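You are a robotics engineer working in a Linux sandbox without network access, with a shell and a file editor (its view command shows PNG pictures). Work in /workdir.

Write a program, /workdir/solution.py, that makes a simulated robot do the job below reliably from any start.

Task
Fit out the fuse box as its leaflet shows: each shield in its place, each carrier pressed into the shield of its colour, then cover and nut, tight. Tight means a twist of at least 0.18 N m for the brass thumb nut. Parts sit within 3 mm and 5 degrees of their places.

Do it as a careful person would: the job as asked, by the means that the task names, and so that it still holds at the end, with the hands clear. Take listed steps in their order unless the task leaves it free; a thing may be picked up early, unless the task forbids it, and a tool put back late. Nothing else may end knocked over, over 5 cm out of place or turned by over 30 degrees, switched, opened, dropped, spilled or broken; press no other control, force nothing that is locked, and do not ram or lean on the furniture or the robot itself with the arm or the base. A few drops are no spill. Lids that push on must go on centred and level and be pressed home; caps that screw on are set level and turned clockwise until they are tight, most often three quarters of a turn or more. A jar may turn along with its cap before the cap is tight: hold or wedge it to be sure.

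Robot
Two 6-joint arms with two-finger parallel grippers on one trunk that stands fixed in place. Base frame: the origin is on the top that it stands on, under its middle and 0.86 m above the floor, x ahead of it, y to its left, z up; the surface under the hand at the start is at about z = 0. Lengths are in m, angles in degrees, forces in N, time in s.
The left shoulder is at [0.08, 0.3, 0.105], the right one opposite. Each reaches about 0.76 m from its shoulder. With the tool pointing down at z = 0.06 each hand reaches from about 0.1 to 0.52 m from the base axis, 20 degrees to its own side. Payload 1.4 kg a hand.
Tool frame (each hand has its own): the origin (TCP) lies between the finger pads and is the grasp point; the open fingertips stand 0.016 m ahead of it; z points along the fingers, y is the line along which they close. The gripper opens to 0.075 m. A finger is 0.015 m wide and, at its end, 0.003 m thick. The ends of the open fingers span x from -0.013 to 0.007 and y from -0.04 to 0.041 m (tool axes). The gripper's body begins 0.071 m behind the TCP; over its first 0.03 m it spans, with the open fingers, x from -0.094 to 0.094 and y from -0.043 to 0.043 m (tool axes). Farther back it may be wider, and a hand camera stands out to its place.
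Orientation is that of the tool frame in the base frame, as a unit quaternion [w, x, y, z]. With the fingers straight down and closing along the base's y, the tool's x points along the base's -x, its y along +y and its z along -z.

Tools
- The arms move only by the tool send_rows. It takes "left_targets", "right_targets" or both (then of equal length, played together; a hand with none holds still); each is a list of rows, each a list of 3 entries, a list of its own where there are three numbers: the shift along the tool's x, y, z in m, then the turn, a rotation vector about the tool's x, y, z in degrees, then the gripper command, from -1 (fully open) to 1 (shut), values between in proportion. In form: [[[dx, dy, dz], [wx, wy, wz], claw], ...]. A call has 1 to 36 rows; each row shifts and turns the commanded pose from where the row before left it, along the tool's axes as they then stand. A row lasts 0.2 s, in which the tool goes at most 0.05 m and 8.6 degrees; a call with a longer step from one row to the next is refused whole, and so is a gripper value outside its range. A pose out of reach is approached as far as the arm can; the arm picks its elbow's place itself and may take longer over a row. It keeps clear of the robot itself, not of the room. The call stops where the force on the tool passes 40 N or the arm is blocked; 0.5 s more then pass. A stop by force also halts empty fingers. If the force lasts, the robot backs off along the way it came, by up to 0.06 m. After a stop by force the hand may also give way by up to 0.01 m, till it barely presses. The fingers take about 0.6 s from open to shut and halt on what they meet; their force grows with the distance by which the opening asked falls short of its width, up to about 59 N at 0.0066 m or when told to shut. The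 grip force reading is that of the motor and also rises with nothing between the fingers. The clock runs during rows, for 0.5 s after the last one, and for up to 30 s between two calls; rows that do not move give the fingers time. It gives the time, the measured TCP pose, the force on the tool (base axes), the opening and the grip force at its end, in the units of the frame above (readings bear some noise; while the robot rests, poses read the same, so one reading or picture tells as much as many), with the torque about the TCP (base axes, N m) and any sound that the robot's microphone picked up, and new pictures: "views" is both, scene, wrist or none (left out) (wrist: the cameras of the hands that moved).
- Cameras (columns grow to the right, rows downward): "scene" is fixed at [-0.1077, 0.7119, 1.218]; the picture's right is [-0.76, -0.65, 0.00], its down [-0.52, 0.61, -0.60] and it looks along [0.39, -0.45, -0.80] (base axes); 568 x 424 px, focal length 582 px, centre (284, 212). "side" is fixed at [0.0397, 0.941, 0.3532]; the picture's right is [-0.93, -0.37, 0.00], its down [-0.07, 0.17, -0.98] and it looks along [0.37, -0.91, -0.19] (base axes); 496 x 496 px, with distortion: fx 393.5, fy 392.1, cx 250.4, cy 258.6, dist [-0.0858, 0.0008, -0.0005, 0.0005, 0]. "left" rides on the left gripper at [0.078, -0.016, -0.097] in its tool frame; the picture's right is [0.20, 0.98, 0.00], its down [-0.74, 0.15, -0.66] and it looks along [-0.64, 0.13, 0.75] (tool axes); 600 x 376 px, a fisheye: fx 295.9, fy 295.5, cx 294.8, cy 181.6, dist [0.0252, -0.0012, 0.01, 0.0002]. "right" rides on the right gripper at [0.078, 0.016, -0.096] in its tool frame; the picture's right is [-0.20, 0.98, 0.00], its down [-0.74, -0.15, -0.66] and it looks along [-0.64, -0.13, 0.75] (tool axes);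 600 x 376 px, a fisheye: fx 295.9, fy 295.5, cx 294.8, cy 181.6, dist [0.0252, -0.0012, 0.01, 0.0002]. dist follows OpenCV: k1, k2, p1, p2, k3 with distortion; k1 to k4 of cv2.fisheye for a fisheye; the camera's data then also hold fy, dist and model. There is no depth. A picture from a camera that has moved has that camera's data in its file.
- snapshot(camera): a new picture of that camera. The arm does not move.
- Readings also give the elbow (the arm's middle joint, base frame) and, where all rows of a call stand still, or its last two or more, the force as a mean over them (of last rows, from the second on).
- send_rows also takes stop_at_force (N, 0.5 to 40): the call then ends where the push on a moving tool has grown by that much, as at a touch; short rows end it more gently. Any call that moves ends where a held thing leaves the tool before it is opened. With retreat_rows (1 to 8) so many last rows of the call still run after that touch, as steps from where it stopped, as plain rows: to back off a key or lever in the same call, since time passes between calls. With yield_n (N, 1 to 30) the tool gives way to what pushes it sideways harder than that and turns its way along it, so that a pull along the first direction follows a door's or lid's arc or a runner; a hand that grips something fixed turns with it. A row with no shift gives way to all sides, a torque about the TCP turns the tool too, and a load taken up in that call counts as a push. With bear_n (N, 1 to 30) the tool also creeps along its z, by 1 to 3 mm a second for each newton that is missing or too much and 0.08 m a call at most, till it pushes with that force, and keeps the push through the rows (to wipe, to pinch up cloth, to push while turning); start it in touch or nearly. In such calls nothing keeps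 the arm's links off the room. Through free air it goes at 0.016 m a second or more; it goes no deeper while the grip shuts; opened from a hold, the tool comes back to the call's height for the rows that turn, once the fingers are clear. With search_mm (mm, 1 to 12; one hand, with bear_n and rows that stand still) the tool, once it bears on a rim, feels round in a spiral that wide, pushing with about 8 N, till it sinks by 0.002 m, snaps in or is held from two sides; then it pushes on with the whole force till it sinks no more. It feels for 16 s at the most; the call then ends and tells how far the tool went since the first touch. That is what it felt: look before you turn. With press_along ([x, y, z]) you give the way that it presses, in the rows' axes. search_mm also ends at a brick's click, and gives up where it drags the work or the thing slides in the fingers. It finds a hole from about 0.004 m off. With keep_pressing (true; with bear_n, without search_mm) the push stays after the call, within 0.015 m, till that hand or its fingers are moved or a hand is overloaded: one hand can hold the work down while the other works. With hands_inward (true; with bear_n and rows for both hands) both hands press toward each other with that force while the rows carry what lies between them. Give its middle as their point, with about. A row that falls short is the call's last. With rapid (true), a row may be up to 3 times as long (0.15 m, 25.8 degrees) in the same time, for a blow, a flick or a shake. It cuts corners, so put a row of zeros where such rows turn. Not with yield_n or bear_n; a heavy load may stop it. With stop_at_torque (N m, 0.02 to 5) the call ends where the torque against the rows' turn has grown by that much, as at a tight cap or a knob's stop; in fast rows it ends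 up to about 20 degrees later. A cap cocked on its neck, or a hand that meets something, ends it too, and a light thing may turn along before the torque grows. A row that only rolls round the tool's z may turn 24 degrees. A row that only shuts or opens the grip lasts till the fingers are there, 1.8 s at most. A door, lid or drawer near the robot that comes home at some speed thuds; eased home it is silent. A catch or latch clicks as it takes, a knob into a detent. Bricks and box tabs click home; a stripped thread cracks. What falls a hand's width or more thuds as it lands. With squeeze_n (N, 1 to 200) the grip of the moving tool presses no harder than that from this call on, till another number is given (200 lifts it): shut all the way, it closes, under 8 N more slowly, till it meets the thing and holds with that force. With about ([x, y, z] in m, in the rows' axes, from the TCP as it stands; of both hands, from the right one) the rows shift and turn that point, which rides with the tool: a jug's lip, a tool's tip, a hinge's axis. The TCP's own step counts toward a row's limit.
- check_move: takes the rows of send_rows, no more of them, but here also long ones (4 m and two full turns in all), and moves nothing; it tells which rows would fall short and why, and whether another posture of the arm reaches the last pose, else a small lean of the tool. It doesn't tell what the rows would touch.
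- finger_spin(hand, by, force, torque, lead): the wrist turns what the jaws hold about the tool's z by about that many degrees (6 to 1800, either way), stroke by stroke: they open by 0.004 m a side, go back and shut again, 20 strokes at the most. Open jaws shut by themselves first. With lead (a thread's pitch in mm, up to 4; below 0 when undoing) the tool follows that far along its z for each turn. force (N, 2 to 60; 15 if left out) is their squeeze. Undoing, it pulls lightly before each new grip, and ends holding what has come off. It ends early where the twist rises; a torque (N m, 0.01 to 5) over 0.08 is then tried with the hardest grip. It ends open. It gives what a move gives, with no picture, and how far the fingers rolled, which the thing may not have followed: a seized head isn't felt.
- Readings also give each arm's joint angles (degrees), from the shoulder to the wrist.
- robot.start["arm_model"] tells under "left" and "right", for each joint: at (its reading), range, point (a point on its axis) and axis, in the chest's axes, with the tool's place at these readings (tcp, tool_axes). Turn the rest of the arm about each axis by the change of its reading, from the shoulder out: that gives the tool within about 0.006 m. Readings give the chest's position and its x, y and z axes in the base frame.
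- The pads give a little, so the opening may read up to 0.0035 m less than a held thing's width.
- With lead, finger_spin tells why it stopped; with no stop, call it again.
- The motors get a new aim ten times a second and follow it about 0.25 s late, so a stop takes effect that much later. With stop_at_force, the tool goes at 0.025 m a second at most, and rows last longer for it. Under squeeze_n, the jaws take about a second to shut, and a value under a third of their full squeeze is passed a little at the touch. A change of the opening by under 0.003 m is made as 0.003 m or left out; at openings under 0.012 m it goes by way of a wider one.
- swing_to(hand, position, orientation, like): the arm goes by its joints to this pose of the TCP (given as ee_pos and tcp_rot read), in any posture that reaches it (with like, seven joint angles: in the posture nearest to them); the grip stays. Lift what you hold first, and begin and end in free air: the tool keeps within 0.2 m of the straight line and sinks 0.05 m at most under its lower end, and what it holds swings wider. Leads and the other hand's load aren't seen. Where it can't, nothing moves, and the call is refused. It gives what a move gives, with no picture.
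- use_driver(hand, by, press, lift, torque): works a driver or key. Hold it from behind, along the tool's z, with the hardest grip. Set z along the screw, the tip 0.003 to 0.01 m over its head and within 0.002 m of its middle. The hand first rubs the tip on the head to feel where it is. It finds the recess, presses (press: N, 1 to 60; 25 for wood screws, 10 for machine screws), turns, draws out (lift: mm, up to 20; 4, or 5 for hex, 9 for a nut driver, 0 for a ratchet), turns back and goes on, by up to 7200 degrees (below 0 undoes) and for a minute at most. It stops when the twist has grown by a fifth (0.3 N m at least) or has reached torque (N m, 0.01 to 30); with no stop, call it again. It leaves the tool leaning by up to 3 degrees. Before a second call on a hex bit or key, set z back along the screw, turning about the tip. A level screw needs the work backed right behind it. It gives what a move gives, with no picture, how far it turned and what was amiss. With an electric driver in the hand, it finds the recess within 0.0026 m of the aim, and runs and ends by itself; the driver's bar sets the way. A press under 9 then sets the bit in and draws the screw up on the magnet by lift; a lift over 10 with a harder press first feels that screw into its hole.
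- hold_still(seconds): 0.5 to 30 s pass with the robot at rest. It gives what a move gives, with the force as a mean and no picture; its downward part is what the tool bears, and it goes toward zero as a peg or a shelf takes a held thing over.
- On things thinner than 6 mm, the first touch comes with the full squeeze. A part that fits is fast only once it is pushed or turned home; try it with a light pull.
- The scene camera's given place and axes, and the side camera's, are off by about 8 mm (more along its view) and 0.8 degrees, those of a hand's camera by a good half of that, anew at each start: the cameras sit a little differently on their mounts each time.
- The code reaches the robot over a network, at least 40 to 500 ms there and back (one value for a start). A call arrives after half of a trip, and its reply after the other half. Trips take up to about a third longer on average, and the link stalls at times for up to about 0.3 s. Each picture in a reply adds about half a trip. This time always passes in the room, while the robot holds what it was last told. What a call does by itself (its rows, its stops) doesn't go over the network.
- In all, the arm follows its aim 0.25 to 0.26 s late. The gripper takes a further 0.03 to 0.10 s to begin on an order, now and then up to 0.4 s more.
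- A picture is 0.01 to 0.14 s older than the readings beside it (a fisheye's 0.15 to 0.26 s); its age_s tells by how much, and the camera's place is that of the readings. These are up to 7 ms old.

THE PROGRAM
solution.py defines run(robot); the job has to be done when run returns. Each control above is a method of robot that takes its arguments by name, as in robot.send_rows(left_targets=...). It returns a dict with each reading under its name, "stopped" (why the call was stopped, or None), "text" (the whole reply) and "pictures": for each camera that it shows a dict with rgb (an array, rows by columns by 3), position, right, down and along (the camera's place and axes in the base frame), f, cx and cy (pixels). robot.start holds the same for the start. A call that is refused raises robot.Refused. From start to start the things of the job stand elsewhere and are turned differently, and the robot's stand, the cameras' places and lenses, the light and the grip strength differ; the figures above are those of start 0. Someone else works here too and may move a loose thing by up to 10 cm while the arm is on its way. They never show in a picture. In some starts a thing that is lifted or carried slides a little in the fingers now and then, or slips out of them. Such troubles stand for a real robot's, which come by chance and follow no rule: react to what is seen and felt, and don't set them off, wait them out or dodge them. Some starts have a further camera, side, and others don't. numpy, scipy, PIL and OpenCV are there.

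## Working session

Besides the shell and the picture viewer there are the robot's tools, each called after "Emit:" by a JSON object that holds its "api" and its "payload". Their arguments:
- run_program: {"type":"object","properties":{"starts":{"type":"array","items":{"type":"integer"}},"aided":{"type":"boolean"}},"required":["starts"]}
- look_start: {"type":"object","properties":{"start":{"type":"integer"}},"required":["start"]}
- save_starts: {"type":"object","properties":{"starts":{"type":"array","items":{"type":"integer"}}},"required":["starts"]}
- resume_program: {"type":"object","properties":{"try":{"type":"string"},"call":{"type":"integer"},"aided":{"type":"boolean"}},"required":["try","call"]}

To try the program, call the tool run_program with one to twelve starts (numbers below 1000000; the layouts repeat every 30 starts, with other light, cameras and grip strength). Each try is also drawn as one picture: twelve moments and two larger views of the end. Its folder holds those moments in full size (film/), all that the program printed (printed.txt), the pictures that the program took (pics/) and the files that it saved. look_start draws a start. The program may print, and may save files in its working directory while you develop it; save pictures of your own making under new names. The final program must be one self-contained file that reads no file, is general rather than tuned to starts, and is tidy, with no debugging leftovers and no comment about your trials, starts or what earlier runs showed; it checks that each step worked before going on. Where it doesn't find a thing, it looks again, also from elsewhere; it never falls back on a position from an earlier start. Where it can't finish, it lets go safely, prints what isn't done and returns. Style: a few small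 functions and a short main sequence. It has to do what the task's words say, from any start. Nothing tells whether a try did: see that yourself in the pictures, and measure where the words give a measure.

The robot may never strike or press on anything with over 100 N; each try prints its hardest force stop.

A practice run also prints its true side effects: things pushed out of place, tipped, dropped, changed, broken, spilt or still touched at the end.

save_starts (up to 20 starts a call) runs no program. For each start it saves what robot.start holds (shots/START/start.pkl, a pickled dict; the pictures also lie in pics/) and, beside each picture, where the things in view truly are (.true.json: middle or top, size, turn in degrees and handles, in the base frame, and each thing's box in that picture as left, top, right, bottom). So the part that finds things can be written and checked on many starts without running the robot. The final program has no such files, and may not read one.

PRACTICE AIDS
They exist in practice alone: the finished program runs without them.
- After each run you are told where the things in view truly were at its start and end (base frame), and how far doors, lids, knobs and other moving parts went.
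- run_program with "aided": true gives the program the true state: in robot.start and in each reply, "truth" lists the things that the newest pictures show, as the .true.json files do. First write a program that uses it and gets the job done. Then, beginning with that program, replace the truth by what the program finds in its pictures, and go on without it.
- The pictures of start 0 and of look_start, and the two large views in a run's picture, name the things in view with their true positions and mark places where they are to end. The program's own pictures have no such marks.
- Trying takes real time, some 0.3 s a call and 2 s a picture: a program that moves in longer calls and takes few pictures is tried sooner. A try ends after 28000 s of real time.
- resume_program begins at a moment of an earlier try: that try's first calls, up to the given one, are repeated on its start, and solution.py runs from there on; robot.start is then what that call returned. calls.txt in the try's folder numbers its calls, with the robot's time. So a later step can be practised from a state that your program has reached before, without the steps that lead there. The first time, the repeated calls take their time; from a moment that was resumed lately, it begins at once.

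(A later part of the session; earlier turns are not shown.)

```bash
cd /workdir && ls dev dev/src && wc -l dev/src/*
```

```text
dev:
D.pkl
D2.pkl
G.pkl
__pycache__
a.py
base0.py
base1.py
build.sh
cal_005_start10.pkl
cal_005_start4.pkl
cam.py
common.py
crop.py
data
data.py
e1.py
e2.py
fit.py
geo.py
geo2.py
harness.py
jumps.py
kin.py
mont.py
nutdata.py
rec025.log
record.py
replay.py
sheet.py
sheet0.png
sheet1.png
sheet2.png
sheet3.png
sheet4.png
slides.py
sol.py
src
src_024
src_025
survey_views.pkl
t.png
t1.py
t10.py
t11.py
t12.py
t13.py
t14.py
t15.py
t16.py
t2.png
t2.py
t20.py
t21.py
t22.py
t23.py
t24.py
t25.py
t26.py
t27.py
t28.py
t3.py
t30.py
t31.py
t32.pkl
t32.py
t33.py
t34.py
t35.py
t36.py
t37.py
t38.py
t39.py
t4.py
t40.pkl
t40.py
t41.py
t42.py
t43.py
t44.py
t45.py
t46.log
t46.py
t47.py
t48.py
t49.py
t5.py
t6.py
t7.py
t8.py
t9.py
t_005_start3.png
t_carrier.png
t_shield.png
x1.py
x10.py
x11.py
x12.py
x2.py
x3.py
x4.py
x5.py
x6.py
x7.py
x8.py
x9.py
x_nut.py

dev/src:
a_poses.py
b_shapes.py
c_view.py
d_arm.py
e_survey.py
f_steps.py
g_job.py
   92 dev/src/a_poses.py
  136 dev/src/b_shapes.py
  183 dev/src/c_view.py
  215 dev/src/d_arm.py
  121 dev/src/e_survey.py
  256 dev/src/f_steps.py
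  186 dev/src/g_job.py
 1189 total
```

```bash
cd /workdir/dev && cat src/a_poses.py src/b_shapes.py
```

```text
"""Fits out the fuse box: six shields, six carriers, the cover and the thumb nut.

Lengths are in mm, angles in degrees, and poses are 4 x 4 matrices. Parts are measured by fitting
their edges to the hand cameras' pictures. The left hand cannot reach the carrier tray, so the right
hand stands each carrier loosely in the last way, and the left hand takes it on from there.
"""
from collections import namedtuple
from contextlib import suppress
from copy import copy
from itertools import product

import cv2
import numpy as np
from numpy.linalg import inv, norm
from scipy.optimize import least_squares
from scipy.spatial.transform import Rotation

# The leaflet: each way's colour and its distance from the stud, left to right, label in front.
WAYS = [("red", -92), ("yellow", -60), ("white", -28), ("blue", 28), ("red", 60), ("white", 92)]
DECK = 36       # height of the base's deck
TRAY = 4        # height of a tray's floor
TIP = 16        # fingertips ahead of the tool's origin
OPEN = 75       # widest opening of the fingers
SEATED = -9     # height over the deck of a carrier's blade tips when it is home
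CLIPPED = 2.5   # and when it stands on the clip of a way of its own colour
CLEAR = 100     # height at which things pass over the stud


class Amiss(Exception):
    """A step that went wrong and is worth another try; lost is a thing to look for first."""

    def __init__(self, message, lost=None):
        super().__init__(message)
        self.lost = lost


class Stuck(Exception):
    """A step that cannot be done."""


# ---------------------------------------------------------------- poses

def shift(x=0, y=0, z=0):
    pose = np.eye(4)
    pose[:3, 3] = x, y, z
    return pose


def turn(x=0, y=0, z=0):
    pose = np.eye(4)
    pose[:3, :3] = cv2.Rodrigues(np.radians([x, y, z]))[0]
    return pose


def twist(step):
    return shift(*step[:3]) @ turn(*step[3:])


def between(start, end):
    """The shift and turn that lead from one pose to another, in the axes of the first."""
    step = inv(start) @ end
    return np.r_[step[:3, 3], Rotation.from_matrix(step[:3, :3]).as_rotvec(degrees=True)]


def apply(pose, points):
    return points @ pose[:3, :3].T + pose[:3, 3]


def heading(pose):
    return np.degrees(np.arctan2(pose[1, 0], pose[0, 0]))


def slant(pose):
    return np.degrees(np.arccos(min(1, pose[2, 2])))


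def flat(x, y, z, yaw):
    return shift(x, y, z) @ turn(z=yaw)


def level(pose):
    return flat(*pose[:3, 3], heading(pose))


def apart(a, b):
    return norm(a[:2, 3] - b[:2, 3])


def pointing_down(yaw=0, tilt=0):
    """The tool's orientation; a tilt above zero lowers the camera's side."""
    return turn(z=yaw) @ turn(y=180 - tilt)


# ---------------------------------------------------------------- what the things look like

class Shape:
    """Points on a thing's edges, boxes that may hide them, and a sketch of its top."""

    def __init__(self, name, size=(0, 0, 0), floors=(0,), sketch=None, mix=(1, 1, 1), yaws=(0,)):
        self.name, self.size = name, size       # half length, half width, height
        self.floors = floors                    # heights that it may stand at; the first is that at the start
        self.sketch, self.mix, self.yaws = sketch, mix, yaws
        self.large = size[0] > 100
        self.channels, self.clarity = [0, 1, 2], 1      # which of a view's channels show it, and how clearly
        self.edges = np.zeros((0, 12))
        self.boxes = np.zeros((0, 2, 3))

    def point(self, at, along, across, sign=0, weight=1, radius=0):
        """Sign 1: brighter on the side that across points to; -1: darker; 0: either."""
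        row = [*at, *along / norm(along), *across / norm(across), sign, weight, radius]
        self.edges = np.vstack([self.edges, row])

    def line(self, a, b, across, count, **style):
        for at in np.linspace(a, b, count + 2)[1:-1]:
            self.point(at, np.subtract(b, a), np.array(across), **style)

    def rect(self, x, y, z, dx, dy, counts, up=0, **style):
        for k in (-1, 1):
            self.line((x - dx, y + k * dy, z), (x + dx, y + k * dy, z), (0, k, up), counts[0], **style)
            self.line((x + k * dx, y - dy, z), (x + k * dx, y + dy, z), (k, 0, up), counts[1], **style)

    def ring(self, y, z, size, count, **style):
        for angle in np.arange(count) * 2 * np.pi / count:
            out = np.array([np.cos(angle), np.sin(angle), 0])
            self.point(size * out + (0, y, z), np.cross((0, 0, 1), out), out, **style)

    def solid(self, x, y, bottom, top, dx, dy):
        self.boxes = np.vstack([self.boxes, [[[x - dx, y - dy, bottom], [x + dx, y + dy, top]]]])

    def block(self, bottom, counts, **style):
        dx, dy, top = self.size
        self.solid(0, 0, bottom, top, dx, dy)
        self.rect(0, 0, bottom, dx, dy, counts, -1, **style)
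        self.rect(0, 0, top, dx, dy, counts, 1, **style)
        for i, j in ((-1, -1), (-1, 1), (1, -1), (1, 1)):
            self.line((i * dx, j * dy, bottom), (i * dx, j * dy, top), (i, j, 0), counts[2], **style)

    def corners(self):
        dx, dy, top = self.size
        return np.array([(x, y, z) for x in (-dx, dx) for y in (-dy, dy) for z in (0, top)])

    def joined(self, part, at):
        """This shape with a part fitted at that offset."""
        x, y, z = (self.edges[:, :3] - at).T
        covered = within(x, y, *part.size[:2]) & (z < part.size[2])
        whole = copy(self)
        whole.edges = np.vstack([self.edges[~covered], part.edges + np.r_[at, np.zeros(9)]])
        whole.boxes = np.vstack([self.boxes, part.boxes + at])
        return whole


def within(x, y, dx, dy):
    return (abs(x) < dx) & (abs(y) < dy)


def base_shape():
    """The origin is on the deck at the stud; x runs along the ways and the label lies at -y."""
    base = Shape("base", (131, 78, 0), [DECK], yaws=range(-130, -49, 5), sketch=lambda x, y: (
        within(x, y + 50, 114, 15) + 0.5 * ~within(x, y + 14.5, 127, 58), within(x, y + 14.5, 138, 68)))
    base.solid(0, -14.5, -22, 0, 120.9, 50.6)
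    base.rect(0, -14.5, 0, 120.8, 50.5, (40, 20), weight=0.5)
    base.rect(0, -50, 0.2, 114, 15.1, (50, 10), sign=-1)
    for k in (-1, 1):
        base.solid(0, k * 25, 0, 4, 110, 0.8)
        for rib in (12, 44, 76, 108):
            base.solid(k * rib, 0, 0, 4, 1, 24)
        for _, x in WAYS:
            base.rect(x, k * 12, 0.1, 1.6, 4.55, (1, 3), sign=1)
            base.rect(x, k * 12, 0.1, 3.7, 4.55, (2, 3), sign=-1, weight=0.6)
    base.solid(0, 0, 0, 41, 7, 7)
    base.solid(0, 0, 0, 52, 3, 3)
    base.ring(0, 52, 3, 12, weight=2)
    return base


def shield_shape():
    shield = Shape("shield", (13, 23, 12), [TRAY, 0, DECK + 2], yaws=range(-180, 0, 10), sketch=lambda x, y: (
        ~within(x, abs(y) - 12, 2.2, 5.5), within(x, y, 10.5, 20.5)))
    shield.block(0, (6, 10, 2))
    for k in (-1, 1):
        shield.rect(0, k * 12, 12, 2.15, 5.45, (2, 4), sign=1)
    return shield


def carrier_shape():
    carrier = Shape("carrier", (12, 22, 47), [TRAY + 1, DECK + SEATED, DECK + CLIPPED], yaws=range(-180, 0, 10),
                    sketch=lambda x, y: (np.hypot(x, abs(y) - 13.5) > 2.8, within(x, abs(y) - 13.5, 9.5, 6.5)))
    carrier.block(20.6, (8, 12, 6), radius=2.3)
    for k in (-1, 1):
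        carrier.ring(k * 13.5, 47, 2.7, 10)
    return carrier


def cover_shape():
    cover = Shape("cover", (114.5, 29.3, 44.5), [0, DECK], mix=(0, 0, 3), yaws=range(-180, 0, 6), sketch=lambda x, y: (
        within(x, y, 114.5, 29.5) & (np.hypot(x, y) > 4), within(x, y, 126, 41)))
    cover.block(0, (40, 12, 8))
    cover.ring(0, 44.5, 4.3, 16, sign=1, weight=2)
    return cover


def nut_shape():
    nut = Shape("nut", (12.8, 12.8, 14), [TRAY, 0, DECK, DECK + 47], mix=(0, 0, 3), sketch=lambda x, y: (
        np.hypot(x, y) < 14, (np.hypot(x, y) < 21) & (np.hypot(x, y) > 5)))
    nut.channels, nut.clarity = [0, 1, 3], 0.7
    nut.solid(0, 0, 0, 14, 11, 11)
    nut.ring(0, 14, 12.15, 28)
    nut.ring(0, 14, 3.2, 10, weight=0.5)
    return nut


def fingers_shape(opening):
    fingers = Shape("fingers")
    for k in (-1, 1):
        y = k * (opening / 2 + 0.4)
        fingers.line((6.9, y + k * 2.8, 14), (6.9, y + k * 6.3, -6), (0, k, 0), 12, sign=1)
        fingers.line((6.9, y + k * 8.2, -14), (6.9, y + k * 19.1, -40), (0, k, 0), 12, sign=1, weight=0.5)
        fingers.line((-6.8, y, 14), (-35.5, y, -25), (-1, 0, 0), 14, sign=1)
        fingers.line((6.9, y + k * 0.7, 15), (6.9, y + k * 1.7, 15), (0, 0, 1), 2, sign=1, weight=2)
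        fingers.line((6.9, y, 15), (-6.8, y, 15), (0, 0, 1), 3, sign=1)
    return fingers


FINGER = np.array([(7, 0, 16), (7, 3, 16), (-7, 0, 16), (-7, 3, 16), (7, 7, -6), (7, 20, -40),
                   (6, 25, -60), (7, 0, -60), (-51, 0, -45), (-60, 0, -60)])
SHAPES = BASE, SHIELD, CARRIER, COVER, NUT = base_shape(), shield_shape(), carrier_shape(), cover_shape(), nut_shape()
NAMES = {shape: shape.name for shape in SHAPES}  # DEV
```

```bash
cd /workdir/dev && cat src/c_view.py
```

```text
# ---------------------------------------------------------------- measuring in a picture

GAMMA = 2
Fit = namedtuple("Fit", "pose score count firmness")


def contrast(change, sign):
    """How strong an edge is, from the change of the three colours across it."""
    return np.where(sign == 0, np.sqrt((change ** 2).mean(-1)), np.maximum(0, sign * change.mean(-1)))


def sample(picture, spots, method=cv2.INTER_LINEAR, border=cv2.BORDER_REPLICATE):
    return cv2.remap(picture, spots.astype(np.float32), None, method, borderMode=border)


def behind(boxes, points, eye, skin):
    """Which points lie behind one of the boxes, each shrunk by skin, as seen from the eye."""
    ray = (eye - points)[:, None] + 1e-9
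    a = (boxes[:, 0] + skin - points[:, None]) / ray
    b = (boxes[:, 1] - skin - points[:, None]) / ray
    enter, leave = np.minimum(a, b).max(-1), np.maximum(a, b).min(-1)
    return ((leave > enter) & (leave > 0) & (enter < 1)).any(1)


class View:
    """A fisheye picture and the pose of its camera. A fourth channel, yellowness, tells brass from wood."""

    def __init__(self, picture, pose):
        self.rgb = 255 * cv2.GaussianBlur(np.float32(picture["rgb"] / 255) ** GAMMA, (0, 0), 0.6) ** (1 / GAMMA)
        yellowness = 700 * (self.rgb[..., 1] - self.rgb[..., 2]) / (self.rgb.sum(2) + 20)
        self.channels = np.dstack([self.rgb, yellowness.clip(0, 420)])
        self.light = (self.channels / 255) ** GAMMA
        self.focal = np.array([picture["f"], picture["fy"]])
        self.centre = np.array([picture["cx"], picture["cy"]])
        self.lens = picture["dist"]
        self.pose = pose
        self.free = np.zeros(self.rgb.shape[:2], np.uint8)
        self.free[4:-4, 4:-4] = 1
        self.blockers = []

    def project(self, pose, points):
        local = apply(inv(self.pose) @ pose, points)
        off_axis = np.hypot(local[..., 0], local[..., 1]) + 1e-9
        angle = np.minimum(np.arctan2(off_axis, local[..., 2]), 1.4)
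        radius = angle * np.polyval([*self.lens[::-1], 1], angle ** 2)
        return local[..., :2] * (radius / off_axis)[..., None] * self.focal + self.centre

    def mask_fingers(self):
        for pose, points in self.fingers:
            hull = cv2.convexHull(self.project(pose, points).astype(np.int32))
            cv2.fillConvexPoly(self.free, hull, 0)
            cv2.polylines(self.free, [hull], True, 0, 7)

    def in_sight(self, pose, points):
        seen = sample(self.free, self.project(pose, points)[None], cv2.INTER_NEAREST)[0] > 0
        for shape, place in self.blockers:
            local = inv(place)
            seen &= ~behind(shape.boxes, apply(local @ pose, points), (local @ self.pose)[:3, 3], -1.2)
        return seen

    def outline(self, shape, pose):
        """The edge points in sight: their rows, pixels, normals and the pixels' change with the pose."""
        eye = (inv(pose) @ self.pose)[:3, 3]
        points = shape.edges[:, :3]
        edges = shape.edges[self.in_sight(pose, points) & ~behind(shape.boxes, points, eye, 0.4)]
        points = edges[:, :3]
        pixels = self.project(pose, points)
        slope = np.stack([self.project(pose, points + 0.01 * axis) - pixels for axis in np.eye(3)], 1) / 0.01
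        normals = np.einsum("nk,nkj->nj", edges[:, 3:6], slope) @ [[0, -1], [1, 0]]
        normals /= norm(normals, axis=1)[:, None] + 1e-9
        push = np.einsum("nkj,nj->nk", slope, normals)
        across = (push * edges[:, 6:9]).sum(1)
        side = np.where(across < 0, -1, 1)[:, None]
        normals, push = normals * side, push * side
        rounding = edges[:, 11] * np.maximum(0, np.sqrt(2) * abs(across) - norm(push, axis=1))
        change = np.hstack([push, np.radians(np.cross(points, push))])
        crisp = (edges[:, 11] == 0) | (rounding > 0)        # a rounded edge shows only as a silhouette
        return edges[crisp], (pixels - normals * rounding[:, None])[crisp], normals[crisp], change[crisp]

    def nearest_edges(self, pixels, normals, signs, reach, channels):
        """How far along each normal the likeliest edge lies, and its contrast."""
        steps = np.arange(-reach - 1, reach + 1.01, 0.5)
        light = sample(self.light, pixels[:, None] + steps[:, None] * normals[:, None], cv2.INTER_CUBIC)[..., channels]
        colours = light * 255 / GAMMA * (abs(light.mean(1, keepdims=True)) + 0.002) ** (1 / GAMMA - 1)
        strength = contrast(colours[:, 2:] - colours[:, :-2], signs[:, None])
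        before, here, after, steps = strength[:, :-2], strength[:, 1:-1], strength[:, 2:], steps[2:-2]
        merit = here * ((here >= before) & (here > after)) * np.exp(-0.85 * (steps / reach) ** 2)
        best = np.arange(len(pixels)), merit.argmax(1)
        bend = np.minimum(before[best] - 2 * here[best] + after[best], -1e-6)
        nudge = np.clip(0.25 * (before[best] - after[best]) / bend, -0.25, 0.25)
        return steps[best[1]] + nudge, here[best] * (merit[best] > 0)

    def sweep(self, shape, pose, span, yaws):
        """The best of the poses that shift the shape by up to span pixels and turn it by one of the yaws."""
        smooth = cv2.GaussianBlur(self.channels[..., shape.channels], (0, 0), 0.8)
        slopes = np.dstack([cv2.Sobel(smooth, -1, 1, 0), cv2.Sobel(smooth, -1, 0, 1)]) * self.free[..., None] / 8
        steps = np.arange(-span, span + 0.1, 1.5)
        moves = np.stack(np.meshgrid(steps, steps), -1).reshape(-1, 2)
        best, best_merit = pose, 0
        for turned in (pose @ turn(z=yaw) for yaw in yaws):
            edges, pixels, normals, _ = (part[::len(part) // 160 + 1] for part in self.outline(shape, turned))
            if len(edges) < 12:
                continue
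            found = sample(slopes.astype(np.float32), pixels[:, None] + moves, cv2.INTER_NEAREST)
            nx, ny = normals.astype(np.float32).T[..., None, None]
            across, along = found[..., :3] * nx + found[..., 3:] * ny, found[..., :3] * ny - found[..., 3:] * nx
            strength = np.maximum(0, contrast(across, edges[:, 9:10]) - np.sqrt((along ** 2).mean(-1)))
            merit = edges[:, 10] @ (strength / (strength + 8)) / edges[:, 10].sum()
            if merit.max() > best_merit:
                middle = edges[:, :3].mean(0)
                sideways = turned[:3, :3].T @ self.pose[:3, :2]
                slope = self.project(turned, middle + sideways.T) - self.project(turned, middle)
                best = turned @ shift(*sideways @ np.linalg.solve(slope.T, moves[merit.argmax()]))
                best_merit = merit.max()
        return best

    def fit(self, shape, guess, doubt, span=0, yaws=(0,)):
        """Fits the shape's edges; doubt tells how far the pose may lie from the guess on its six axes."""
        pose = self.sweep(shape, guess, span, yaws) if span else guess
        prior = np.diag(1 / np.square(doubt))
        for reach in (5, 4, 3, 3, 2, 2, 2):
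            edges, pixels, normals, change = self.outline(shape, pose)
            if len(edges) < 12:
                return Fit(guess, 0, 0, None)
            gaps, strength = self.nearest_edges(pixels, normals, edges[:, 9], reach, shape.channels)
            trust = weights = edges[:, 10] * strength ** 2 / (strength ** 2 + 36)
            back = between(pose, guess)
            for _ in range(4):
                firmness = change.T @ (change * weights[:, None])
                step = np.linalg.solve(firmness + prior, change.T @ (weights * gaps) + prior @ back)
                weights = trust / (1 + ((gaps - change @ step) / (0.35 * reach)) ** 2) ** 2
            pose = pose @ twist(step)
        return Fit(pose, weights.sum() / edges[:, 10].sum() / shape.clarity, len(edges), firmness)

    def candidates(self, shape, floor):
        """Poses on that floor where the picture, seen as from above, is like the shape's sketch."""
        cell = 3 if shape.large else 1.4
        steps = np.arange(-200, 200, cell)
        x, y = np.meshgrid(*(self.pose[:2, 3] + 160 * self.pose[:2, 2])[:, None] + steps)
        pixels = self.project(np.eye(4), np.dstack([x, y, np.full_like(x, floor + shape.size[2])]))
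        seen = np.float32(sample(self.free, pixels, cv2.INTER_NEAREST))
        grey = sample(self.channels[..., shape.channels] @ np.float32(shape.mix) / 3, pixels) * seen
        half = int((norm(shape.size[:2]) + 8) / cell)
        grid = np.dstack(np.meshgrid(*[cell * np.arange(-half, half + 1)] * 2, [0]))
        likeness = []
        for yaw in shape.yaws:
            sketch, area = np.float32(shape.sketch(*apply(turn(z=-yaw), grid)[..., :2].transpose(2, 0, 1)))
            sketch = cv2.GaussianBlur(sketch, (0, 0), 0.7) * area
            pairs = (seen, area), (grey, area), (grey ** 2, area), (seen, sketch), (seen, sketch ** 2), (grey, sketch)
            count, total, squares, drawn, drawn_squares, product = (
                cv2.filter2D(a, -1, b, borderType=cv2.BORDER_CONSTANT) for a, b in pairs)
            count = np.maximum(count, 1)
            spread = (squares - total ** 2 / count + 9 * count) * (drawn_squares - drawn ** 2 / count)
            match = (product - total * drawn / count) / np.sqrt(np.maximum(spread, 1))
            likeness.append((abs(match) if shape is CARRIER else match) * np.minimum(1, count / area.sum() + 0.2))
        best, yaws = np.max(likeness, 0), np.array(shape.yaws)[np.argmax(likeness, 0)]
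        peaks = np.argwhere((best == cv2.dilate(best, np.ones((15, 15)))) & (best > 0.5))
        peaks = sorted(map(tuple, peaks), key=lambda peak: -best[peak])[:12 if shape in (SHIELD, CARRIER) else 4]
        return [flat(x[peak], y[peak], floor, yaws[peak]) for peak in peaks]

    def colour(self, shape, pose):
        """The colour of a shield or carrier, from its top or, as that may glare, from the side that shows."""
        dx, dy, top = shape.size
        eye = (inv(pose) @ self.pose)[:3, 3]
        spread = np.linspace(-0.7, 0.7, 9)
        faces = [[(x * dx, y * dy, top) for x in (-0.6, 0.6) for y in spread],
                 [(np.sign(eye[0]) * dx, y * dy, top - 5) for y in spread] if abs(eye[0]) > abs(eye[1]) else
                 [(x * dx, np.sign(eye[1]) * dy, top - 5) for x in spread]]
        for points, palest in zip(map(np.array, faces), (0.62, 0.42)):
            colours = sample(self.rgb, self.project(pose, points)[None])[0][self.in_sight(pose, points)]
            red, green, blue = np.median(colours, 0) if len(colours) else (1, 1, 1)
            if min(red, green, blue) < palest * max(red, green, blue):
                return "blue" if blue > red else "red" if green - blue < 0.35 * (red - blue) else "yellow"
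        return "white"


    def shows_nut(self, pose):
        """Whether there is a brass top with a dark bore at that pose."""
        circle = np.array([(np.cos(angle), np.sin(angle), 0) for angle in np.arange(0, 6.2, 0.3)])
        top, *bore = sample(self.rgb, self.project(pose, np.multiply.outer((8, 2.2, 1), circle) + (0, 0, NUT.size[2])))
        red, green, blue = np.median(top, 0)
        return red > green > 1.4 * blue and np.sum(bore, 2).min() < 0.27 * (red + green + blue)
```

```bash
cd /workdir/dev && cat src/d_arm.py src/e_survey.py
```

```text
# ---------------------------------------------------------------- the arms

def camera_pose(picture):
    axes = np.transpose([picture["right"], picture["down"], picture["along"]])
    return shift(*1000 * np.array(picture["position"])) @ turn(*Rotation.from_matrix(axes).as_rotvec(degrees=True))


class Arm:
    """One arm. Its methods take and give true poses, which the calibration relates to the read ones."""

    def __init__(self, robot, side):
        self.robot, self.side = robot, side
        model, chest = robot.start["arm_model"][side], np.array(robot.start["chest position"])
        self.joints = [k for k, (low, high) in enumerate(model["range"]) if low < high]
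        self.zero, self.limits, self.axes, points = (np.array(model[key])[self.joints]
                                                     for key in ("at", "range", "axis", "point"))
        self.limits += (1.5, -1.5)
        self.limits[2, 0] = 20
        self.axes /= norm(self.axes, axis=1)[:, None]
        self.points = 1000 * (points + chest)
        axes = Rotation.from_matrix(np.transpose(model["tool_axes"])).as_rotvec(degrees=True)
        self.zero_pose = shift(*1000 * (model["tcp"] + chest)) @ turn(*axes)
        self.error = np.zeros(11)       # six joint offsets, sag of shoulder and elbow, turn of the camera
        self.note(robot.start)
        self.command, self.opening = self.read, OPEN
        self.mount = inv(self.read) @ camera_pose(robot.start["pictures"][side])
        self.goal = self.pose()
        self.wait_at(370 if side == "left" else -250)
        self.load = self.grasp = self.source = None     # the thing held, its pose in the tool's frame, where it stood

    def note(self, reply):
        position, (w, x, y, z) = reply[self.side + "_ee_pos"], reply[self.side + "_tcp_rot"]
        self.read = shift(*1000 * np.array(position)) @ turn(*Rotation.from_quat([x, y, z, w]).as_rotvec(degrees=True))
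        self.angles = self.solve(self.read, np.array(reply[self.side + "_joint angles"])[self.joints])
        self.width = 1000 * reply[self.side + "_grip_width"]
        self.force = np.array(reply[self.side + "_contact_force"])
        return reply

    def chain(self, angles):
        """The tool's pose at these joint angles, and each joint's axis and place."""
        pose, axes, points = np.eye(4), [], []
        for axis, point, angle in zip(self.axes, self.points, angles - self.zero):
            axes.append(pose[:3, :3] @ axis)
            points.append(apply(pose, point))
            pose = pose @ shift(*point) @ turn(*axis * angle) @ shift(*-point)
        return pose @ self.zero_pose, np.array(axes), np.array(points)

    def solve(self, goal, angles):
        """The joint angles for a pose, whatever their limits; nan where it is too far away."""
        for _ in range(30):
            pose, axes, points = self.chain(angles)
            gap = (between(pose, goal).reshape(2, 3) @ pose[:3, :3].T).ravel()
            if norm(gap) < 0.01:
                return angles
            change = np.hstack([np.radians(np.cross(axes, pose[:3, 3] - points)), axes]).T
            step = np.linalg.solve(change.T @ change + 1e-3 * np.eye(6), change.T @ gap)
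            angles = angles + step * min(1, 20 / abs(step).max())
        return np.full(6, np.nan)

    def allows(self, angles):
        return bool(np.all((self.limits[:, 0] < angles) & (angles < self.limits[:, 1])))

    def offsets(self, angles):
        points = self.chain(angles)[2]
        levers = norm(points[3, :2] - points[1:3, :2], axis=1) / 400
        return self.error[:6] + np.r_[0, self.error[6:8] * levers, 0, 0, 0]

    def pose(self, angles=None):
        """The tool's true pose."""
        angles = self.angles if angles is None else angles
        return self.chain(angles + self.offsets(angles))[0]

    def aim(self, goal):
        """The joint readings that put the tool truly at the goal."""
        angles = self.solve(goal, self.zero)
        return angles if np.isnan(angles[0]) else angles - self.offsets(angles - self.error[:6])

    def reaches(self, *goals):
        return all(self.allows(self.aim(goal)) for goal in goals)

    def plan(self, goals, pace):
        """The commanded pose after each row of a straight path through the goals; None if out of reach."""
        poses, angles = [self.command], self.angles
        for goal in map(self.aim, goals):
            if not self.allows(goal):
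                return None
            start = poses[-1]
            step = between(start, self.chain(goal)[0])
            count = int(max(norm(step[:3]) / pace, norm(step[3:]) / 8)) + 1
            for share in np.linspace(0, 1, count + 1)[1:]:
                poses.append(start @ twist(share * step))
                angles = self.solve(poses[-1], angles)
                if not self.allows(angles):
                    return None
            poses.append(poses[-1])
        return poses

    def rows(self, poses):
        steps = [between(a, b) for a, b in zip(poses, poses[1:])]
        rows = [[(step[:3] / 1000).tolist(), step[3:].tolist(), 1 - 2 * self.opening / OPEN] for step in steps]
        return {self.side + "_targets": rows}

    def commands(self, goals):
        return [self.command] + [self.chain(self.aim(goal))[0] for goal in goals]

    def clears(self, goals):
        """Whether the hand could pass through the goals without meeting the robot itself."""
        return self.reaches(*goals) and "fall short" not in self.robot.check_move(**self.rows(self.commands(goals)))["text"]

    def send(self, poses, **options):
        for first in range(0, len(poses) - 1, 36):
            reply = self.note(self.robot.send_rows(**self.rows(poses[first:first + 37]), **options))
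            reply["stopped"] = reply["stopped"] or ("out of reach" if "out of reach" in reply["text"] else None)
            if reply["stopped"]:
                note('STOPPED', self.side, reply["stopped"][:100], self.width, self.force)  # DEV
                break
        self.command = self.read if reply["stopped"] or "bear_n" in options else poses[-1]
        if self.load and self.width < GRIPS[self.load.shape].width - 4:
            lost, self.load = self.load, None
            lost.pose = self.pose() @ self.grasp
            raise Amiss(f"the {lost} is no longer in the {self.side} hand", lost)
        return reply

    def renew_command(self):
        """Rows count from the commanded pose, which is known only roughly after a touch; this sets it anew."""
        x, y, z, w = Rotation.from_matrix(self.command[:3, :3]).as_quat()
        position = (self.command[:3, 3] / 1000).tolist()
        with suppress(self.robot.Refused):
            self.note(self.robot.swing_to(hand=self.side, position=position, orientation=[w, x, y, z]))
        self.goal = self.pose()

    def follow(self, goals, **options):
        """One row to each of the goals."""
        self.goal = goals[-1]
        return self.send(self.commands(goals), **options)

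    def steer(self, goal):
        """Goes on to a nearby goal, and makes up for some of what the joints' friction left of the last one."""
        step = 0.6 * between(self.pose(), self.goal) + between(self.goal, goal)
        shares = np.linspace(0, 1, int(norm(step) / 7) + 2)
        self.send([self.command @ twist(share * step) for share in shares])
        self.goal = goal
        note('      gap', (goal - self.pose())[:3, 3])  # DEV

    def slide(self, *offsets, **options):
        """One row to each of the offsets, which count from the commanded pose along the table's axes."""
        return self.send([self.command] + [shift(*offset) @ self.command for offset in offsets], **options)

    def press(self, force, rows=4, **options):
        return self.slide(*np.zeros((rows, 3)), bear_n=force, press_along=(-self.pose()[2, :3]).tolist(), **options)

    def grip(self, opening, **options):
        self.opening = opening
        return self.send([self.command] * 3, **options)

    def rise(self, height):
        self.slide(*[(0, 0, up) for up in height * np.array([0.12, 0.3, 0.6, 1])])
        self.renew_command()

    def raised(self, pose, lean, height):
        """The pose lifted till all that hangs below is at that height, and leant outward to spare the wrist."""
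        points = FINGER[:4] if self.load is None else apply(self.grasp, self.load.shape.corners())
        middle = apply(pose, points).mean(0)
        out = middle - self.points[0]
        axis = np.array([out[1], -out[0], 0]) / norm(out[:2])
        pose = shift(*middle) @ turn(*lean * axis) @ shift(*-middle) @ pose
        return shift(z=max(0, height - apply(pose, points)[:, 2].min())) @ pose

    def travel(self, goal, height=CLEAR, exact=True):
        """Goes up, across at a safe height and down to the goal, or to a leant pose there if not exact."""
        middle = shift(300, 0.5 * self.points[0, 1], height) @ pointing_down()
        for detour, lean in product(([], [middle]), range(0, 45, 4)):
            path = [self.raised(pose, lean, height) for pose in (self.pose(), *detour, goal)] + [goal] * exact
            poses = self.plan(path, 35)
            if poses is not None:
                if self.send(poses)["stopped"]:
                    raise Amiss(f"the {self.side} arm was stopped on its way")
                self.goal = path[-1]
                return
        raise Stuck(f"the {self.side} hand finds no way to {np.round(goal[:3, 3])}")

    def wait_at(self, y):
        """Sets where the hand waits while the other one works: at that y, with the arm folded up high."""
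        swing = np.degrees(np.arcsin((y - self.points[0, 1]) / 185)) * self.axes[0, 2]
        self.parking = self.chain(np.array([swing, -28, 83, 79, 90, 0]))[0]

    def park(self):
        if norm(between(self.pose(), self.parking)[:3]) > 50:
            self.travel(self.parking, exact=False)

    def camera(self, angles):
        return self.pose(angles) @ shift(z=TIP) @ turn(*self.error[8:]) @ shift(z=-TIP) @ self.mount

    def shot(self):
        return self.send([self.command] * 2, views="wrist")["pictures"][self.side], self.angles

    def look(self, shot=None):
        """A view through the hand's camera, without the gripper's own parts."""
        picture, angles = shot or self.shot()
        view = View(picture, self.camera(angles))
        view.free[-45:] = 0
        view.fingers = [(self.pose(angles), (FINGER + (0, self.width / 2, 0)) * (1, k, 1)) for k in (-1, 1)]
        if self.load is None:
            view.mask_fingers()
        return view

    def find_fingers(self, shots):
        """Corrects the camera's place on the hand from the fingers' outline in the mean of the pictures."""
        view = View({**shots[0][0], "rgb": np.mean([picture["rgb"] for picture, _ in shots], 0)}, self.mount)
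        fingers = fingers_shape(self.width)
        starts = [view.sweep(fingers, shift(*depth * self.mount[:3, 2]), 27, (0,)) for depth in (-10, -5, 0, 5, 10)]
        fits = [view.fit(fingers, start, (8, 8, 8, 0.4, 0.4, 0.4)) for start in starts]
        self.mount = inv(max(fits, key=lambda fit: fit.score).pose) @ self.mount


# ---------------------------------------------------------------- finding the things

# Where each hand first looks from: x, y, z, yaw, tilt.
LOOKOUTS = {
    "left": [(400, 220, 130, 0, 0), (300, 190, 160, 0, 0), (225, 200, 160, -10, 0), (270, 170, 135, -90, 0),
             (300, 30, 125, -90, 10), (290, 20, 130, -20, 0), (280, 280, 135, -80, 0)],
    "right": [(370, -205, 130, 0, 0), (340, -160, 125, -80, 0), (220, -160, 125, -60, 0), (175, -190, 125, 10, 0),
              (290, -190, 120, 90, 5), (300, -90, 125, 90, 15), (260, 50, 130, 85, 22), (260, 20, 130, 45, 15),
              (270, -200, 130, 10, 0)]}
ARM_DOUBT = np.array([0.7, 1.5, 1.5, 2.5, 2.5, 2.5, 1, 1, 0.3, 0.3, 0.3])
ROUGH = (12, 12, 12, 3, 3, 6)       # how far a thing may lie from its guess, before the calibration
FINE = (5, 5, 1.5, 0.5, 0.5, 5)     # and after it

Sighting = namedtuple("Sighting", "shape colour fit")


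class Thing:
    def __init__(self, shape, colour, pose):
        self.shape, self.colour, self.pose = shape, colour, pose
        self.parts = {}     # what has been fitted to it, and in which seat

    def __str__(self):
        return f"{self.colour} {self.shape.name}".strip()

    def whole(self):
        """Its shape with all its parts."""
        shape = self.shape
        for part, seat in self.parts.items():
            shape = shape.joined(part.shape, seat[:3, 3])
        return shape


def measure(view, shape, guess, doubt, span):
    """A sighting of such a thing near the guess, or None."""
    fit = view.fit(shape, guess, doubt, span, (-4, -2, 0, 2, 4))
    fit = view.fit(shape, fit.pose, doubt)
    if fit.score > 0.45 and fit.count > 0.35 * len(shape.edges) and (shape is not NUT or view.shows_nut(fit.pose)):
        return Sighting(shape, view.colour(shape, fit.pose) if shape in (SHIELD, CARRIER) else "", fit)
    return None


def sightings(view, kinds, doubt):
    """The things of these shapes and floors in a view; of two that claim the same spot, the better fit stays."""
    found = [seen for shape, floor in kinds for guess in view.candidates(shape, floor)
             if (seen := measure(view, shape, guess, doubt, 18 if shape.large else 5))]
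    spots = [view.project(seen.fit.pose, np.array([0, 0, seen.shape.size[2]])) for seen in found]
    return [seen for seen, spot in zip(found, spots) if not any(
        other.fit.score > seen.fit.score and (norm(spot - at) < 12 or seen.shape.large and seen.shape is other.shape)
        for other, at in zip(found, spots))]


def gather(records):
    """Groups the sightings by thing; each record is an arm, its joint angles, the view and a sighting."""
    groups = {}
    for arm, angles, view, seen in sorted(records, key=lambda record: -record[3].fit.score):
        relative = inv(view.pose) @ seen.fit.pose
        pose = arm.camera(angles) @ relative
        near = (thing for thing in groups if thing.shape is seen.shape
                and apart(thing.pose, pose) < (70 if seen.shape.large else 30))
        thing = next(near, Thing(seen.shape, seen.colour, flat(*pose[:2, 3], seen.shape.floors[0], heading(pose))))
        groups.setdefault(thing, []).append((arm, tuple(angles), relative, seen))
    for thing, group in groups.items():
        colours = [seen.colour for *_, seen in group]
        thing.colour = max(colours, key=lambda colour: colours.count(colour) * (1 if colour == "white" else 2))
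    return groups


def calibrate(arms, groups):
    """Solves for the arms' errors and the things' places, given that all things stand upright."""
    terms = []
    for thing, group in groups.items():
        for arm, angles, relative, seen in group:
            ray = np.r_[inv(relative)[:3, 3], 0, 0, 0]
            spread = (inv(2 * seen.fit.firmness + 1e-4 * np.eye(6)) + np.outer(ray, ray) * 0.007 ** 2
                      + np.diag([1.2, 1.2, 1.2, 0.3, 0.3, 0.3]) ** 2)
            terms.append((thing, (arm, angles), relative, inv(np.linalg.cholesky(spread))))

    def misfits(unknowns):
        errors = unknowns[:22].reshape(2, 11)
        arms[0].error, arms[1].error = errors
        for thing, (x, y, yaw) in zip(groups, unknowns[22:].reshape(-1, 3)):
            thing.pose = flat(x, y, thing.shape.floors[0], yaw)
        cameras = {(arm, angles): arm.camera(np.array(angles)) for arm, angles in {term[1] for term in terms}}
        gaps = [weight @ between(thing.pose, cameras[shot] @ relative) for thing, shot, relative, weight in terms]
        return np.r_[np.ravel([gap / (1 + gap @ gap / 8) ** 0.35 for gap in gaps]), (errors / ARM_DOUBT).ravel()]

    places = np.ravel([[*thing.pose[:2, 3], heading(thing.pose)] for thing in groups])
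    misfits(least_squares(misfits, np.r_[arms[0].error, arms[1].error, places], ftol=1e-3, max_nfev=15).x)


def is_wanted(thing, others):
    """Whether the leaflet has room for one more such thing, and none of the others stands in its place."""
    count = max(1, [colour for colour, _ in WAYS].count(thing.colour))
    return sum(str(other) == str(thing) for other in others) < count and not any(
        within(*(inv(other.pose) @ thing.pose)[:2, 3], *other.shape.size[:2]) for other in others)


def survey(arms):
    """Looks the table over with both hands, calibrates them on what they see, and returns the things."""
    shots = []
    for arm in arms:
        for x, y, z, yaw, tilt in LOOKOUTS[arm.side]:
            arm.travel(shift(x, y, z) @ pointing_down(yaw, tilt), exact=False)
            shots.append((arm, arm.shot()))
        arm.find_fingers([shot for taker, shot in shots if taker is arm])
    groups = gather([(arm, shot[1], view, seen) for arm, shot in shots for view in [arm.look(shot)]
                     for seen in sightings(view, [(shape, shape.floors[0]) for shape in SHAPES], ROUGH)])
    calibrate(arms, groups)
    groups = gather([(arm, shot[1], view, seen) for arm, shot in shots for view in [arm.look(shot)] for thing in groups
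                     if norm(thing.pose[:3, 3] - view.pose[:3, 3]) < 320
                     and (seen := measure(view, thing.shape, thing.pose, ROUGH, 6))])
    evidence = {thing: sum(seen.fit.score - 0.47 for *_, seen in group) for thing, group in groups.items()}
    things = []
    for thing in sorted(groups, key=evidence.get, reverse=True):
        if evidence[thing] > 0.25 and is_wanted(thing, things):
            things.append(thing)
        else: note('dropped', thing, thing.pose[:3, 3], '%.2f' % evidence[thing])  # DEV
    calibrate(arms, {thing: groups[thing] for thing in things})
    for thing in things: note('found', thing, thing.pose[:3, 3], '%.0f %.2f' % (heading(thing.pose), evidence[thing]))  # DEV
    return things
```

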